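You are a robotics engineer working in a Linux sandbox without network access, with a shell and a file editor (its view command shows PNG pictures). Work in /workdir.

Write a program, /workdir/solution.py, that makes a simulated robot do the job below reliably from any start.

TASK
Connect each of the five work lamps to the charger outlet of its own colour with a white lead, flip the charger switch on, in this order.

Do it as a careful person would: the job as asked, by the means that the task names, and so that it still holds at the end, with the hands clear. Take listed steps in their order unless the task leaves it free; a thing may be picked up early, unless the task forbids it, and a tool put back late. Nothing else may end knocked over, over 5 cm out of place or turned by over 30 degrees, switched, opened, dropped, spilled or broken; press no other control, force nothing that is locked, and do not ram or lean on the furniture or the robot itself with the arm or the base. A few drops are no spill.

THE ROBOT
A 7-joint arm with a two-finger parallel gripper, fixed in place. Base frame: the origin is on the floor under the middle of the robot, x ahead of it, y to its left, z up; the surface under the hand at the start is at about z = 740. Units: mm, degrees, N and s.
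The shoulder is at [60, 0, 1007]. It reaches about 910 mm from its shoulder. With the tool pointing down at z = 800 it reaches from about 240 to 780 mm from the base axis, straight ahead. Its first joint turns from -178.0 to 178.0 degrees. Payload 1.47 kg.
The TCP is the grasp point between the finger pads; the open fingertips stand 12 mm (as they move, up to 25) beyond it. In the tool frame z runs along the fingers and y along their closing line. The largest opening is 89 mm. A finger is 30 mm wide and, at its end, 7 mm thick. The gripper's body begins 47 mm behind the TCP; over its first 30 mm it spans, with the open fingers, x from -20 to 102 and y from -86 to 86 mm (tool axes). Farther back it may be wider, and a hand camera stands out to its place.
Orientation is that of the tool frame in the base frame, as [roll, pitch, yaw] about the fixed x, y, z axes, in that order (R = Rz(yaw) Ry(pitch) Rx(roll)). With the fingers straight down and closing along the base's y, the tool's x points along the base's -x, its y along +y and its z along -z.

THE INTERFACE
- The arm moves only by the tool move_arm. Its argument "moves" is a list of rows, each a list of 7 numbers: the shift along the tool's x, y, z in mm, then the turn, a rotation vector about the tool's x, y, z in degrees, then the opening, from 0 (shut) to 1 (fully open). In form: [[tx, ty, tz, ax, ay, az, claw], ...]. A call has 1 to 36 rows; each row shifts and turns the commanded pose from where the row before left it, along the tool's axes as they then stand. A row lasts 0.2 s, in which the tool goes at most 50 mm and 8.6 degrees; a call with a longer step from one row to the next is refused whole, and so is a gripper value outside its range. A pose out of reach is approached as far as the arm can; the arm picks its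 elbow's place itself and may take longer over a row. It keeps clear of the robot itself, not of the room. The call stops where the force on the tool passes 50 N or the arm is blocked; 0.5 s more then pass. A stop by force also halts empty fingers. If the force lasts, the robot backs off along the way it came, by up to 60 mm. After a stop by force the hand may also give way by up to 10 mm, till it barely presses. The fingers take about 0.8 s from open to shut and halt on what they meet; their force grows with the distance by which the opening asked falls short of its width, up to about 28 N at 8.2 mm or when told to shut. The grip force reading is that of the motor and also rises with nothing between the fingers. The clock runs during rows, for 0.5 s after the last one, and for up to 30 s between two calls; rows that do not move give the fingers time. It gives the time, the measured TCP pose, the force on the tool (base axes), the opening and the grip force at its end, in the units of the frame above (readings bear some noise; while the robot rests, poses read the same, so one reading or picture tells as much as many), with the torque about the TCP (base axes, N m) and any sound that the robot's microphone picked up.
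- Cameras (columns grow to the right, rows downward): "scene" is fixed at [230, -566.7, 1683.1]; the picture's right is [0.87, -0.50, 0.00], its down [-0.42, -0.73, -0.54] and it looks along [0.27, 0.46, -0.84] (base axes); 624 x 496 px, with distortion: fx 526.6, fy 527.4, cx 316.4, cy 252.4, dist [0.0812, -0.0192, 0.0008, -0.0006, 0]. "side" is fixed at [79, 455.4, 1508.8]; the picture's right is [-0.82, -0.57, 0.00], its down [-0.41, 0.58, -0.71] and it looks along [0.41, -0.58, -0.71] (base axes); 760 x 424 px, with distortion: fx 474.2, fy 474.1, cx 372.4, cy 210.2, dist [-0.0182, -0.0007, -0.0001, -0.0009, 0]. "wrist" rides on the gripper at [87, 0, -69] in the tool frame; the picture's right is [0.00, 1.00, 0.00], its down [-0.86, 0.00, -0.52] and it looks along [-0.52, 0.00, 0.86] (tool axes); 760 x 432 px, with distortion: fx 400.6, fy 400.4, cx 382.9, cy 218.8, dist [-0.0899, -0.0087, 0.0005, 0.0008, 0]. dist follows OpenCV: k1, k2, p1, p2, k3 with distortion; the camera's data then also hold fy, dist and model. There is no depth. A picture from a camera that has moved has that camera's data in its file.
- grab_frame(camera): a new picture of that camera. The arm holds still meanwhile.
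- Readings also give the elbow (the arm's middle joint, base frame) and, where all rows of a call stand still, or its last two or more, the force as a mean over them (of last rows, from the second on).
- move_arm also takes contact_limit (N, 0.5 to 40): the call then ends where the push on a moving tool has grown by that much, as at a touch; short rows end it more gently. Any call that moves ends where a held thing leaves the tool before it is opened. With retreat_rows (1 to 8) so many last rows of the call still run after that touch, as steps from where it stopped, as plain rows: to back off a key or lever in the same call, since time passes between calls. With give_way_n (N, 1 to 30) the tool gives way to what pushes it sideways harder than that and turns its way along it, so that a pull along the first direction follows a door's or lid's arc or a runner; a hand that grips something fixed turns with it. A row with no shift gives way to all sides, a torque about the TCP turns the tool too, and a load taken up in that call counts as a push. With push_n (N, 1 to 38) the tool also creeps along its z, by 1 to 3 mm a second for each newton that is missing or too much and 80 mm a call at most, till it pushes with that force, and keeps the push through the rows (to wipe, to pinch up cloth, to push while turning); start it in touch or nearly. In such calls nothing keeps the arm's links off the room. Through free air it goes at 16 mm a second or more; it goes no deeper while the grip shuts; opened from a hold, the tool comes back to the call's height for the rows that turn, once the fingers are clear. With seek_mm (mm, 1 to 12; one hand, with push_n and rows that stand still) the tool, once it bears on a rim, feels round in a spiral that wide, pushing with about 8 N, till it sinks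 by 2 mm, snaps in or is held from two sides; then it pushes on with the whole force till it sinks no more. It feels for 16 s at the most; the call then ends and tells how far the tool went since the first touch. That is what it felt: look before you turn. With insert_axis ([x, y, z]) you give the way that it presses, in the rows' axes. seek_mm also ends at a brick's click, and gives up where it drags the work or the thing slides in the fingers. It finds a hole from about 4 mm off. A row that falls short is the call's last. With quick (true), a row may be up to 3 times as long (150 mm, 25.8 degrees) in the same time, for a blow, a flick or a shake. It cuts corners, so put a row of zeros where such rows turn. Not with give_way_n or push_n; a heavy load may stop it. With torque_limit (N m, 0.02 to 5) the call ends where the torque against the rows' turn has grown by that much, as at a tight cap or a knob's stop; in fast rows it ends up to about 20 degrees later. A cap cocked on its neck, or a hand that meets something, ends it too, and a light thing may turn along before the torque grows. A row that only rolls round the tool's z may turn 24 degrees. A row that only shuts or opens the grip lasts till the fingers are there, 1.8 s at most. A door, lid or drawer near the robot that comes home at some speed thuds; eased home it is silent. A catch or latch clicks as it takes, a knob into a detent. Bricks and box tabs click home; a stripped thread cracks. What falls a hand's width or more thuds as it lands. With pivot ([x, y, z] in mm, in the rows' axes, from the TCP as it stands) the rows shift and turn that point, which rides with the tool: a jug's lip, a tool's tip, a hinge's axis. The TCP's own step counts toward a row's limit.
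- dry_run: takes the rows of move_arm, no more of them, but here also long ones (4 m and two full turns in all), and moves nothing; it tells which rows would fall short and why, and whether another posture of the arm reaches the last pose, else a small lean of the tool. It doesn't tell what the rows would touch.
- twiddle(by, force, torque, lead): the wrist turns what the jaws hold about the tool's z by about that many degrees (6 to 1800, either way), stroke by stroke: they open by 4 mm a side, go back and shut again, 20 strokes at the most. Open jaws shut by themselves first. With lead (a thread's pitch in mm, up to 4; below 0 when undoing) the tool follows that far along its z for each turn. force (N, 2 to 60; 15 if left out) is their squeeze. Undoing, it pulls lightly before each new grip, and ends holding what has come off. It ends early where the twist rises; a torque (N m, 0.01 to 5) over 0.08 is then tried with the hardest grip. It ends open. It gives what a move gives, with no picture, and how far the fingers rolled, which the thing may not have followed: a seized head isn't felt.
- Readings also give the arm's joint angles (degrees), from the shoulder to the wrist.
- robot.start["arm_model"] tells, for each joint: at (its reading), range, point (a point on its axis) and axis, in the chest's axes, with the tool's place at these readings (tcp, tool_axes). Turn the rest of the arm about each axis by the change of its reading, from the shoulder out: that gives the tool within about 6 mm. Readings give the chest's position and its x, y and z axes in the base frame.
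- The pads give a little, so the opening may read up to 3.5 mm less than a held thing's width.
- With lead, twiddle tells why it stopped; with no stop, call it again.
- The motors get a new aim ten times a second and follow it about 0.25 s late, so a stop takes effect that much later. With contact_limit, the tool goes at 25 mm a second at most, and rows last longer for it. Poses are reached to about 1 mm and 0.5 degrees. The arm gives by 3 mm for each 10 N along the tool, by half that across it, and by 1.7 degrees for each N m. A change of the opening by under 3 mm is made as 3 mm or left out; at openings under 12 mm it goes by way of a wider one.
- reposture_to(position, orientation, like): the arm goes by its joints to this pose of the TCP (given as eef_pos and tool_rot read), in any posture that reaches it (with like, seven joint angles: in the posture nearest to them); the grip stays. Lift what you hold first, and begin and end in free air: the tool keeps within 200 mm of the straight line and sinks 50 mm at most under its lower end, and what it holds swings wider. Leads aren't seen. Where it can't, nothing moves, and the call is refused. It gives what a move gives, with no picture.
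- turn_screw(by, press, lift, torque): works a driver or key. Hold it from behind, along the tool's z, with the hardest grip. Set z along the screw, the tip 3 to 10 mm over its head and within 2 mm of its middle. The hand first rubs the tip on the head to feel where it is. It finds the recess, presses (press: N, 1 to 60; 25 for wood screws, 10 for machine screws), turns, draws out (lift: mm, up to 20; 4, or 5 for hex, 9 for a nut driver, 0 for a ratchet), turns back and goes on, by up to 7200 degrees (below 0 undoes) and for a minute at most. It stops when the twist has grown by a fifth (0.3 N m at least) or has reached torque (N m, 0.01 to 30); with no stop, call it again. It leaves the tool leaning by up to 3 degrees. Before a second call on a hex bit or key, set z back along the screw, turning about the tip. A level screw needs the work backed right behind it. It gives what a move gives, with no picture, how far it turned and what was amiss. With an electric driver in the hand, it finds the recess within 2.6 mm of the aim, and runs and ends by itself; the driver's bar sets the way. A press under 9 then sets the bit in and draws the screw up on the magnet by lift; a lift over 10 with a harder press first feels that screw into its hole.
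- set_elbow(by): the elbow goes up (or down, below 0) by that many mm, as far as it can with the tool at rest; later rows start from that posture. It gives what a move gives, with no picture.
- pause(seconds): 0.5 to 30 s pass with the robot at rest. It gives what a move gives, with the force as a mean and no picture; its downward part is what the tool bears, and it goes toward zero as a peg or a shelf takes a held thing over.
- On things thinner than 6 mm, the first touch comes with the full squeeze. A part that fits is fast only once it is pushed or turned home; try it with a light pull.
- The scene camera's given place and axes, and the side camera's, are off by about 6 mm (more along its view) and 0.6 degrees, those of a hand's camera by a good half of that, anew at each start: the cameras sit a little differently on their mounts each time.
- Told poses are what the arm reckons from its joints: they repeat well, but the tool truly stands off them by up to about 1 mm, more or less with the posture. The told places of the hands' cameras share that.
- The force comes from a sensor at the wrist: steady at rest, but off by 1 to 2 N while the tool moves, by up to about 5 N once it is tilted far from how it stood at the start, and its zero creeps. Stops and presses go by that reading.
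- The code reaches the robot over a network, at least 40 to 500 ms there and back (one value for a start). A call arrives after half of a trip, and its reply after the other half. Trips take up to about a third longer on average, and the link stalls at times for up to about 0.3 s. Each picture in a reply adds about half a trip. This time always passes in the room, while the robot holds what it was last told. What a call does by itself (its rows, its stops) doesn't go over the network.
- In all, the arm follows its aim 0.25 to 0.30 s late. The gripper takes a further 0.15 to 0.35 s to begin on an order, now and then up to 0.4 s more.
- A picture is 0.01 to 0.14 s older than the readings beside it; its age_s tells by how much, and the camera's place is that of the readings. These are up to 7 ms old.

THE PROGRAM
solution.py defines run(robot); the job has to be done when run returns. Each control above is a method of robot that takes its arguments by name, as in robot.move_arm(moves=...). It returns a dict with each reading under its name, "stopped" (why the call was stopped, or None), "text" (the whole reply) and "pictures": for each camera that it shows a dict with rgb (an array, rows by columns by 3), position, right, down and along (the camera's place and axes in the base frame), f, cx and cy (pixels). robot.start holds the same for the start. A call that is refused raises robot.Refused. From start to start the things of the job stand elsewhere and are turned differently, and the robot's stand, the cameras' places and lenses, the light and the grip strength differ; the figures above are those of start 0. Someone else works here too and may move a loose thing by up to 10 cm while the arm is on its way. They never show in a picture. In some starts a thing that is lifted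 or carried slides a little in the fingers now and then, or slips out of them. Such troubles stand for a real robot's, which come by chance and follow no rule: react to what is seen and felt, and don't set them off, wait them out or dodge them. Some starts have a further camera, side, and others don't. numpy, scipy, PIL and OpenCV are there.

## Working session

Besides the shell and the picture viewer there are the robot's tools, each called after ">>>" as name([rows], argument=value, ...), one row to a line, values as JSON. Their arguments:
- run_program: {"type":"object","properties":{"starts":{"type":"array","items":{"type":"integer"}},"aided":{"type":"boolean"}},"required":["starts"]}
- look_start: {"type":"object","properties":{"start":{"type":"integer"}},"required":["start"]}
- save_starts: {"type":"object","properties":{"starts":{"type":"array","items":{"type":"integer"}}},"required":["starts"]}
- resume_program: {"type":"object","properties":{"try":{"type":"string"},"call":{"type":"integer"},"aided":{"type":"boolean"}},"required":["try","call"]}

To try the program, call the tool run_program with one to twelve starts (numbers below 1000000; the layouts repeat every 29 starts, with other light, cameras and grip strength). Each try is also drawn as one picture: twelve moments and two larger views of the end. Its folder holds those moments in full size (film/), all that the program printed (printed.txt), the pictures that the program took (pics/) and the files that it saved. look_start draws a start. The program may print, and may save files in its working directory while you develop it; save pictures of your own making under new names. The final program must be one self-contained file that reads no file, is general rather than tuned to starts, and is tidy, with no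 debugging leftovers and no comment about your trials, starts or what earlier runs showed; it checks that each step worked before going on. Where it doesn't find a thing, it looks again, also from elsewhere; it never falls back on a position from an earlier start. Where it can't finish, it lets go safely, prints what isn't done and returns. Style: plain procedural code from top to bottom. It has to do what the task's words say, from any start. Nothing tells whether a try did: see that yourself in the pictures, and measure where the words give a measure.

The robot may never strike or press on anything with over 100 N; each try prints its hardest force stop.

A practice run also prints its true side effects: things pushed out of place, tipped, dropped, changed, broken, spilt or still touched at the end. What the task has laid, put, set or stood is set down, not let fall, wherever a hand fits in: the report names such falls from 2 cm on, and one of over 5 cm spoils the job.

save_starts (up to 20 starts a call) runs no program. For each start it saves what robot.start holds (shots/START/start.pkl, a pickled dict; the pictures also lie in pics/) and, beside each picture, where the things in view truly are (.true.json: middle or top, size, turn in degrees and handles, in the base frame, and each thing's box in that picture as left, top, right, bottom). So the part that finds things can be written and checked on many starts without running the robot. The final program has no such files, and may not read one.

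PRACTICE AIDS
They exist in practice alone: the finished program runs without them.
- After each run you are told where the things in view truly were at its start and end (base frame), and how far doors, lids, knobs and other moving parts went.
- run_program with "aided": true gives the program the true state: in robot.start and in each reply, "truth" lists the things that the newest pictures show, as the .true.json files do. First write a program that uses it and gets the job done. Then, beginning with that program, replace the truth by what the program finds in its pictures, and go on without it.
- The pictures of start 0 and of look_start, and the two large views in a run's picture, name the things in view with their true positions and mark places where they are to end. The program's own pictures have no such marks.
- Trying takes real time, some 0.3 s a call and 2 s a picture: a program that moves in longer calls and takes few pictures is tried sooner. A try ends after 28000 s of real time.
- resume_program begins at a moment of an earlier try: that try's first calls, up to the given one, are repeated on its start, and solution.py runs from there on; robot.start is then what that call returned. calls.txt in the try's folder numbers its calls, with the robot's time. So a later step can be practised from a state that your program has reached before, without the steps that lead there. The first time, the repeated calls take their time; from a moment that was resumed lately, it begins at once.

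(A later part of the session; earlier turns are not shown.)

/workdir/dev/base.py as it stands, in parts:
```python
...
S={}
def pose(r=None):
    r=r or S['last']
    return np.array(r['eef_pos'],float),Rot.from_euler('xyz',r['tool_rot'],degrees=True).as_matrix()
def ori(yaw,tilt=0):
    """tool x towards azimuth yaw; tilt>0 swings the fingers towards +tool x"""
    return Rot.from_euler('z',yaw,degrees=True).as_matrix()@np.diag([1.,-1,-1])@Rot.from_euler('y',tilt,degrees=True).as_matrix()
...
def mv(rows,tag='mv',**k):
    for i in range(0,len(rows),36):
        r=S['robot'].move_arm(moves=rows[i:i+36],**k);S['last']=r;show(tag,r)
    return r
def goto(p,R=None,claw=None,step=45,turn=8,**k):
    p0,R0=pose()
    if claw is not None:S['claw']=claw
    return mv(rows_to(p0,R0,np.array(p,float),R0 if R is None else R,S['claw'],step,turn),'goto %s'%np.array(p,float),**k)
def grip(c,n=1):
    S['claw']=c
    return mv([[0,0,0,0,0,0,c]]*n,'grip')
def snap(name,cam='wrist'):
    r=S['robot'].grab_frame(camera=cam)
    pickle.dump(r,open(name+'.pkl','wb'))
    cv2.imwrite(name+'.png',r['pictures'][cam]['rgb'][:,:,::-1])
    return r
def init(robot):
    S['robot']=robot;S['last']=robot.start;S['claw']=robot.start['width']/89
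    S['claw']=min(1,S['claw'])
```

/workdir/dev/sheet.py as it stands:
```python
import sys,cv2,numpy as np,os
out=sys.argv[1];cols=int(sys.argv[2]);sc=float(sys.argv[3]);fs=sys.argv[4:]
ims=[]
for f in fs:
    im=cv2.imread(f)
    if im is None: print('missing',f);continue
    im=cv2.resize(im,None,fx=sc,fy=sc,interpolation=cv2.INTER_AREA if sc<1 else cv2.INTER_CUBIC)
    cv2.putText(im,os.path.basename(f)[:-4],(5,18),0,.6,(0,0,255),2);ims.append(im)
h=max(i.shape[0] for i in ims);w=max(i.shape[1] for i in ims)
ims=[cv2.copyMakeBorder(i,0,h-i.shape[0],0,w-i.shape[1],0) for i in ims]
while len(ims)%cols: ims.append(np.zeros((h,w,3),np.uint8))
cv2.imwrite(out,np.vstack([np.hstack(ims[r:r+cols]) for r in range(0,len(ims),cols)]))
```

View /workdir/view/s.jpg

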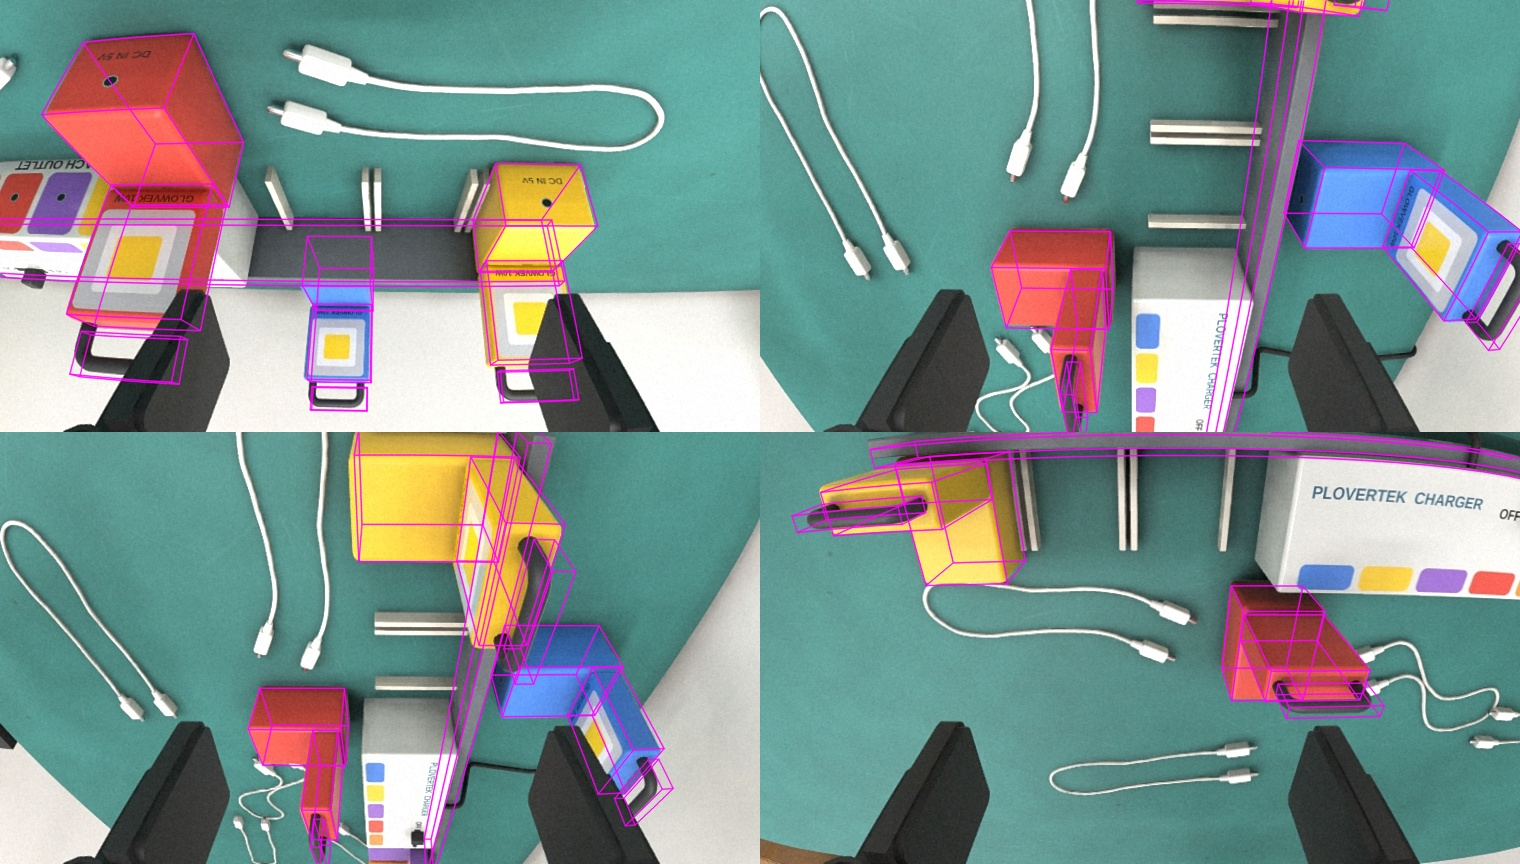

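```bash
cd /workdir/dev; cat > e6.py <<'E'
def run(robot):
    init(robot)
    goto([450,-150,1000],ori(-90),1.0)
    goto([330,-100,800],ori(-90))
    for c in (1,.85,.72,.5,.25):
        goto([330,-100,775],claw=c);grip(c,1);goto([330,-100,740],contact_limit=3)
    goto([330,-100,1000])
    goto([500,-9,1000],ori(0),0.9)
    goto([639,-9,930]);snap('g0')
    goto([639,-9,877],contact_limit=4);grip(0,2);snap('g1')
    goto([639,-9,910]);mv([[0]*7]*3);snap('g1s','side')
    goto([639,72,910]);snap('g2')
    goto([745,72,905],step=20);snap('g3')
    goto([745,72,872],contact_limit=5);mv([[0]*7]*3)
    goto([756,72,pose()[0][2]+1],contact_limit=8);mv([[0]*7]*3)
    grip(0.8,2);snap('g4')
    goto([735,72,960])
    R=ori(0,45);d=R[:,2]
    tip=np.array([862,74,871])+14*d
    goto([760,74,960],R,0.9)
    goto(tip-60*d);snap('g5')
    goto(tip-20*d,contact_limit=4);grip(0,2);snap('g6')
    p=pose()[0]
    goto(p+[0,0,80],step=20);mv([[0]*7]*3);snap('g7','side');snap('g7c','scene')
    goto(p+[0,78,80],step=20);
    goto(p+[-128,78,80],step=20);snap('g8')
    goto(p+[-128,78,25],step=20);snap('g9')
    goto(p+[-128,78,-5],contact_limit=5);mv([[0]*7]*3)
    goto(pose()[0]+[10,0,1],contact_limit=8);mv([[0]*7]*3)
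    grip(0.8,2);snap('h0')
    goto(pose()[0]-60*d);snap('h1');snap('h2','scene')
E
cat base.py e6.py > ../solution.py
```

```text
(no output)
```

>>> run_program(starts=[19])

```text
start 19: the program ran to its end; ended at 95 s after 62 calls; force stops 0; side effects: ch blue tipped; picture: runs/008_start19/film.png
truly, at the start (base frame, mm): charging lead middle [414.0, 114.0, 742.0]; charging plug middle [416.0, -15.0, 746.0], turned -94.0 degrees; charging plug middle [460.0, -7.0, 746.0], turned -66.0 degrees; charging lead middle [629.0, 203.0, 742.0]; charging plug middle [588.0, 89.0, 746.0], turned -30.0 degrees; charging plug middle [628.0, 71.0, 746.0], turned 78.0 degrees; charging lead middle [535.0, -221.0, 742.0]; charging plug middle [543.0, -130.0, 746.0], turned -177.0 degrees; charging plug middle [583.0, -111.0, 746.0], turned -160.0 degrees; charging lead middle [470.0, -440.0, 742.0]; charging plug middle [462.0, -312.0, 746.0], turned -76.0 degrees; charging plug middle [506.0, -317.0, 746.0], turned 84.0 degrees; charging lead middle [661.0, -453.0, 742.0]; charging plug middle [591.0, -345.0, 746.0], turned -58.0 degrees; charging plug middle [631.0, -327.0, 746.0], turned -77.0 degrees; charger switch middle [739.0, -176.0, 818.0], slid to 0.0 (shut 0.0, open 14.0)
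truly, at the end (base frame, mm): charging lead middle [414.0, 114.0, 742.0]; charging plug middle [416.0, -15.0, 746.0], turned -94.0 degrees; charging plug middle [460.0, -7.0, 746.0], turned -66.0 degrees; charging lead middle [628.0, 202.0, 742.0]; charging plug middle [588.0, 87.0, 746.0], turned 74.0 degrees; charging plug middle [628.0, 71.0, 746.0], turned 69.0 degrees; charging lead middle [535.0, -221.0, 742.0]; charging plug middle [543.0, -130.0, 746.0], turned -177.0 degrees; charging plug middle [583.0, -111.0, 746.0], turned -160.0 degrees; charging lead middle [470.0, -440.0, 742.0]; charging plug middle [462.0, -312.0, 746.0], turned -76.0 degrees; charging plug middle [506.0, -317.0, 746.0], turned 84.0 degrees; charging lead middle [661.0, -453.0, 742.0]; charging plug middle [591.0, -345.0, 746.0], turned -58.0 degrees; charging plug middle [631.0, -327.0, 746.0], turned -77.0 degrees; charger switch middle [739.0, -176.0, 818.0], slid to 0.0 (shut 0.0, open 14.0)
truly, parts that move: charger switch slides from 0 (shut) to 14 (open) mm: 0 at the start, 0 to 0 on the way, 0 at the end
 [-0.2, 0.3, 0.1] T [-0.04, 0.0, -0.05] w 79.7 0.1 q [13, 42, -9, 89, -2, 5, 10] None
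goto [857.8  74.  875.2] t 68.5 [858.1, 73.8, 875.7] [-179.9, -44.9, -0.1] F [-0.2, -0.1, -0.1] T [0.0, -0.03, 0.01] w 79.7 0.0 q [11, 51, -8, 79, -1, 6, 10] None
grip t 71.0 [858.0, 74.3, 876.5] [-179.9, -44.9, -0.1] F [-0.2, 2.2, 2.6] T [0.03, 0.02, -0.01] w 64.5 27.9 q [11, 51, -8, 79, -1, 6, 10] None
    ['mean force: [-0.3, 1.36, 1.39]']
goto [858.   74.3 956.5] t 73.4 [858.1, 73.5, 955.1] [-180.0, -44.9, 0.0] F [0.1, 0.1, -4.9] T [-0.02, -0.02, -0.03] w 64.5 27.9 q [11, 44, -7, 77, -2, 15, 9] None
mv t 74.9 [858.1, 73.6, 954.8] [-180.0, -44.9, 0.0] F [-0.1, 0.2, -5.1] T [-0.02, -0.04, -0.03] w 64.5 27.4 q [11, 44, -7, 77, -2, 15, 9] None
    ['mean force: [-0.01, 0.17, -5.08]']
goto [858.  152.3 956.5] t 78.5 [857.8, 151.8, 957.4] [-180.0, -44.9, 0.0] F [-0.2, 0.3, -5.1] T [-0.03, -0.05, -0.04] w 64.5 28.0 q [20, 47, -13, 72, -4, 18, 18] None
goto [730.  152.3 956.5] t 81.1 [730.0, 152.9, 956.0] [-180.0, -44.9, 0.0] F [0.0, 0.3, -4.7] T [-0.01, 0.03, -0.03] w 64.5 27.6 q [38, 24, -28, 110, -12, 4, 29] None
goto [730.  152.3 901.5] t 83.2 [735.2, 150.6, 932.7] [-179.6, -47.7, -0.4] F [-6.9, -3.4, 28.0] T [-0.34, -0.28, -0.04] w 63.9 27.1 q [40, 29, -31, 112, -12, -3, 31] None
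goto [730.  152.3 871.5] t 85.1 [737.0, 151.2, 929.1] [-179.4, -47.8, -0.6] F [0.0, 0.3, -5.0] T [-0.02, -0.05, -0.03] w 63.9 27.1 q [40, 29, -30, 112, -11, -4, 31] stopped in row 1: the force on the tool changed by as much as was asked; the commanded pose now lies on the row's line, as far along as the tool got
mv t 87.5 [735.6, 151.9, 930.6] [-179.4, -47.9, -0.6] F [-0.2, -0.1, -5.1] T [-0.01, -0.05, 0.0] w 63.9 27.0 q [41, 29, -31, 112, -11, -4, 31] None
    ['mean force: [0.1, 0.08, -5.03]']
goto [745.6 151.9 931.6] t 88.8 [745.9, 151.3, 931.0] [-179.5, -47.8, -0.6] F [0.1, -0.4, -4.5] T [0.02, 0.04, 0.02] w 63.9 26.6 q [38, 30, -29, 109, -11, -3, 30] None
mv t 90.3 [746.0, 151.6, 931.5] [-179.4, -47.8, -0.6] F [-0.3, 0.1, -4.9] T [-0.01, -0.05, -0.01] w 63.9 26.9 q [38, 30, -29, 109, -11, -3, 30] None
    ['mean force: [-0.18, 0.08, -4.91]']
grip t 92.0 [745.9, 151.8, 932.2] [-179.4, -47.8, -0.6] F [0.1, -0.2, 0.1] T [0.02, 0.02, 0.01] w 70.7 0.1 q [38, 30, -29, 109, -11, -3, 30] None
    ['mean force: [-0.05, -0.08, -1.23]']
goto [703.5 151.8 974.6] t 94.1 [703.5, 151.6, 974.0] [-179.4, -47.9, -0.6] F [-0.1, 0.0, -0.1] T [0.0, -0.02, -0.01] w 70.7 0.1 q [51, 20, -40, 118, -14, 0, 32] None
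```

```bash
cd /workdir/runs/008_start19; sed 's/ q \[[^]]*\]//' printed.txt | cut -c1-175 | grep -v 'mean force\|^grip\|775' | head -22;  python3 ../../dev/sheet.py ../../view/s.jpg 3 .7 g1.png g3.png g4.png g6.png g7.png g7c.png g9.png h1.png h2.png
```

```text
goto [ 450. -150. 1000.] t 3.2 [450.3, -149.9, 1000.8] [179.8, 0.0, -90.0] F [-0.1, 0.1, 0.2] T [-0.02, -0.02, 0.0] w 88.7 0.1 None
goto [ 330. -100.  800.] t 5.3 [330.4, -100.5, 799.3] [-179.9, 0.1, -90.2] F [0.1, -0.1, 0.4] T [0.02, 0.01, 0.0] w 88.7 0.0 None
goto [ 330. -100.  740.] t 9.7 [331.1, -99.9, 752.2] [-179.9, 0.1, -90.3] F [0.6, -0.1, 1.2] T [-0.02, 0.05, 0.01] w 88.7 0.1 stopped in row 1: the force on the tool changed b
goto [ 330. -100.  740.] t 14.4 [329.2, -100.1, 757.4] [180.0, 0.1, -90.3] F [-4.9, -0.2, 9.1] T [-0.09, 0.35, -0.06] w 74.1 7.0 stopped in row 1: the force on the tool change
goto [ 330. -100.  740.] t 19.0 [330.2, -99.9, 760.0] [-179.9, 0.1, -90.3] F [0.0, 0.7, 1.6] T [-0.02, 0.1, -0.01] w 63.9 0.1 stopped in row 1: the force on the tool changed b
goto [ 330. -100.  740.] t 23.6 [329.4, -99.9, 763.4] [-179.9, 0.1, -90.3] F [-0.2, 0.7, 1.4] T [0.0, 0.05, -0.02] w 44.0 1.0 stopped in row 1: the force on the tool changed b
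goto [ 330. -100.  740.] t 28.1 [330.4, -100.6, 765.0] [-179.9, 0.1, -90.3] F [0.1, 0.2, 0.7] T [-0.02, 0.01, 0.0] w 22.0 0.1 stopped in row 1: the force on the tool changed b
goto [ 330. -100. 1000.] t 30.2 [329.5, -99.2, 1000.0] [-179.7, 0.1, -90.3] F [-0.2, 0.1, 0.1] T [-0.02, -0.04, 0.0] w 22.0 0.0 None
goto [ 500.   -9. 1000.] t 33.5 [499.7, -7.4, 999.1] [179.7, 0.0, 0.3] F [0.0, 0.1, 0.0] T [-0.01, 0.0, 0.0] w 79.7 0.1 None
goto [639.  -9. 930.] t 36.0 [638.9, -8.8, 931.1] [179.7, -0.1, 0.1] F [-0.1, 0.1, -0.1] T [-0.02, -0.02, -0.01] w 79.7 0.0 None
goto [639.  -9. 877.] t 40.5 [638.5, -9.2, 875.7] [179.7, -0.1, 0.1] F [-0.2, 0.3, 0.3] T [-0.04, -0.02, 0.0] w 79.7 0.0 None
goto [639.  -9. 910.] t 45.2 [639.6, -9.2, 909.4] [179.9, -0.3, 0.2] F [0.2, 0.5, -4.4] T [-0.07, -0.1, 0.0] w 63.9 27.6 None
mv t 46.7 [639.3, -9.2, 909.8] [179.9, 0.2, 0.2] F [0.0, 0.1, -5.0] T [-0.01, -0.09, 0.0] w 63.9 27.6 None
goto [639.  72. 910.] t 48.5 [639.4, 70.7, 909.3] [179.8, 0.2, 0.1] F [-0.1, -0.1, -5.2] T [-0.01, -0.1, 0.0] w 63.9 27.6 None
goto [745.  72. 905.] t 51.2 [745.1, 73.8, 905.1] [179.9, 0.1, 0.2] F [0.3, -0.1, -4.6] T [0.02, -0.11, 0.0] w 63.9 27.2 None
goto [745.  72. 872.] t 53.7 [745.4, 72.3, 889.9] [179.9, 0.1, 0.2] F [-0.5, 0.3, -3.9] T [0.02, -0.14, 0.01] w 63.9 28.1 stopped in row 1: the force on the tool changed by as
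mv t 55.3 [745.0, 72.1, 889.8] [-180.0, -0.1, 0.2] F [0.0, 0.3, -3.5] T [0.0, -0.19, -0.01] w 63.9 27.5 None
goto [756.   72.  890.8] t 56.8 [747.8, 72.2, 890.4] [-180.0, 0.6, 0.0] F [-1.6, -0.2, -3.2] T [-0.03, -0.04, 0.02] w 63.9 27.5 stopped in row 1: the force on the tool changed
mv t 58.3 [747.8, 72.2, 890.4] [-180.0, 0.6, 0.0] F [-1.7, -1.0, -3.7] T [-0.03, 0.01, 0.01] w 63.9 28.3 None
goto [735.  72. 960.] t 61.9 [734.2, 73.3, 959.0] [179.9, 0.2, 0.4] F [-0.4, -0.1, -0.1] T [0.01, -0.05, 0.0] w 70.7 0.1 None
goto [760.  74. 960.] t 64.0 [760.4, 73.4, 960.6] [180.0, -44.9, 0.0] F [0.0, 0.1, 0.4] T [-0.02, 0.04, -0.03] w 79.7 0.1 None
goto [829.5  74.  903.5] t 65.4 [829.0, 74.1, 902.9] [180.0, -44.8, -0.1] F [-0.2, 0.3, 0.1] T [-0.04, 0.0, -0.05] w 79.7 0.1 None
```

View /workdir/view/s.jpg

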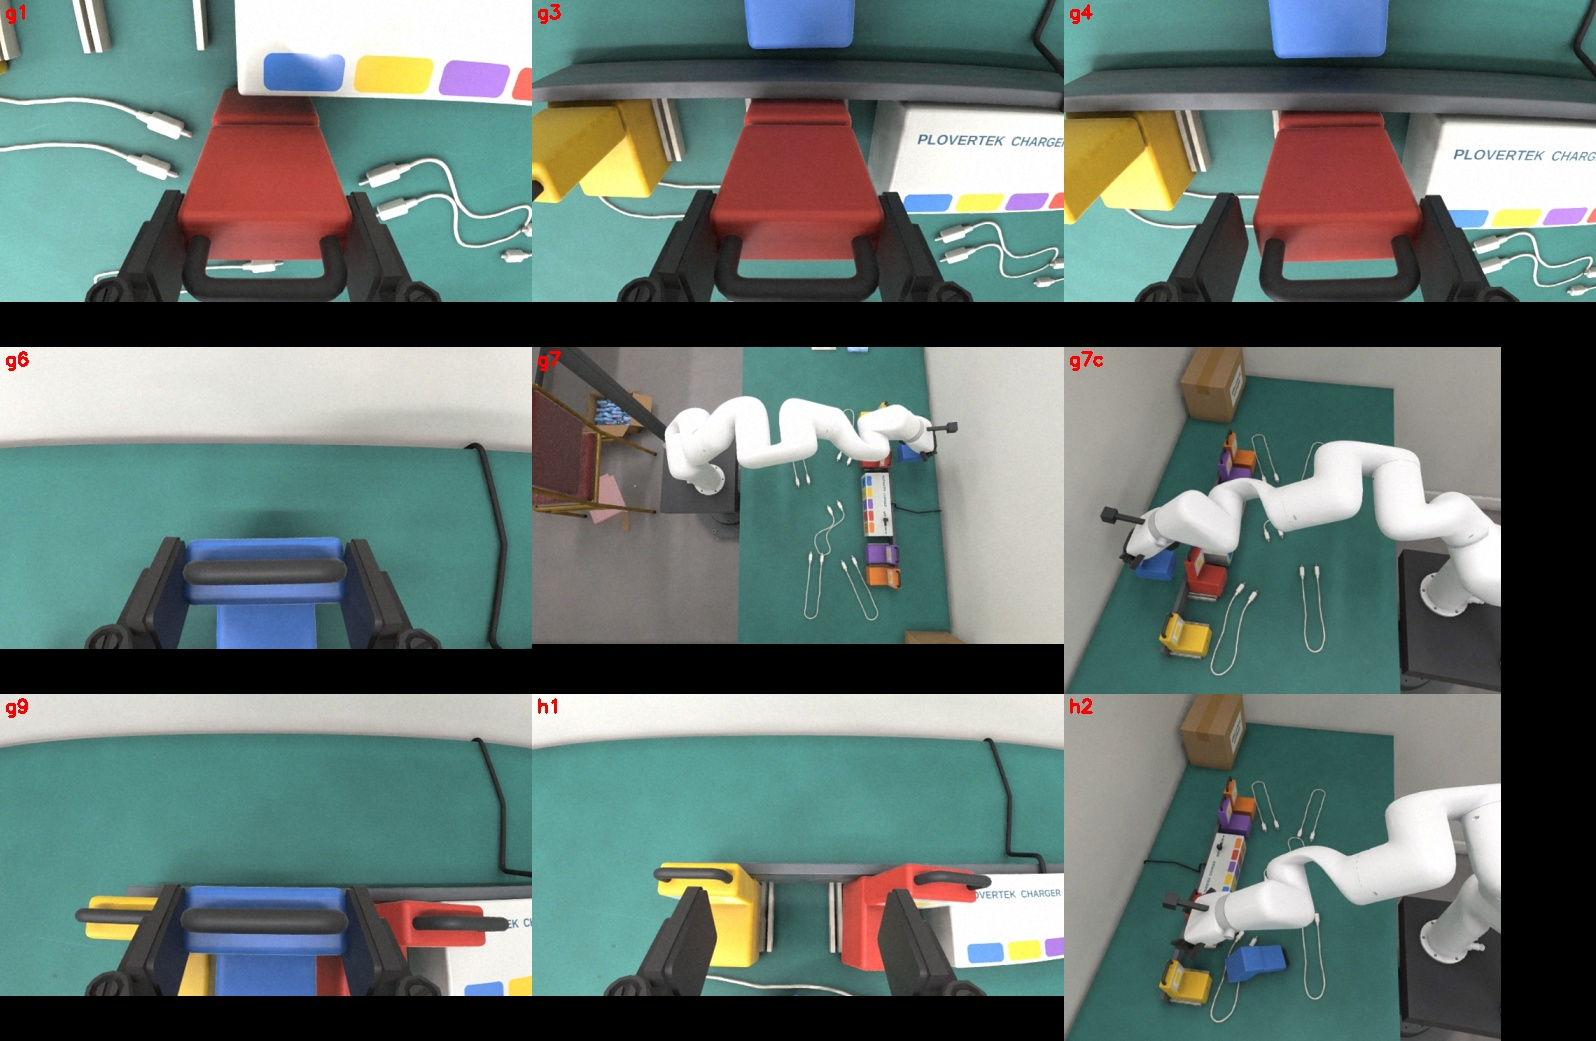

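```bash
cd /workdir
cd dev; cat > e7.py <<'E'
def top(x,y,h,yaw=0,tilt=31):
    R=ori(yaw,tilt);return np.array([x,y,740+h])-R@np.array([87,0,-69.]),R
def run(robot):
    init(robot)
    p,R=top(510,250,350)
    r=robot.reposture_to(position=[float(v) for v in p],orientation=[float(v) for v in Rot.from_matrix(R).as_euler('xyz',degrees=True)],like=[30,-10,0,120,0,30,30]);S['last']=r
    S['claw']=1.
    S['log']=[]
    def sn(n):
        r=S['robot'].grab_frame(camera='wrist');r['state']={k:v for k,v in S['last'].items() if k not in('truth','pictures')};pickle.dump(r,open(n+'.pkl','wb'))
    for i,y in enumerate((250,50,-150,-350)):
        goto(*top(510,y,350));sn('v%d'%i)
    for i,y in enumerate((-320,-90,140)):
        goto(*top(710,y,370));sn('r%d'%i)
    goto(*top(560,50,200,80,10));sn('k0')
    goto(*top(420,-50,200,10,10),claw=0.3);grip(.3);sn('k1')
    goto(*top(540,-230,220,-100,10),claw=1.);sn('k2')
    goto(*top(520,-150,200,-160,0),claw=0.135);grip(.135);sn('k3')
def show(*a):pass
E
cat base.py e7.py > ../solution.py
```

```text
(no output)
```

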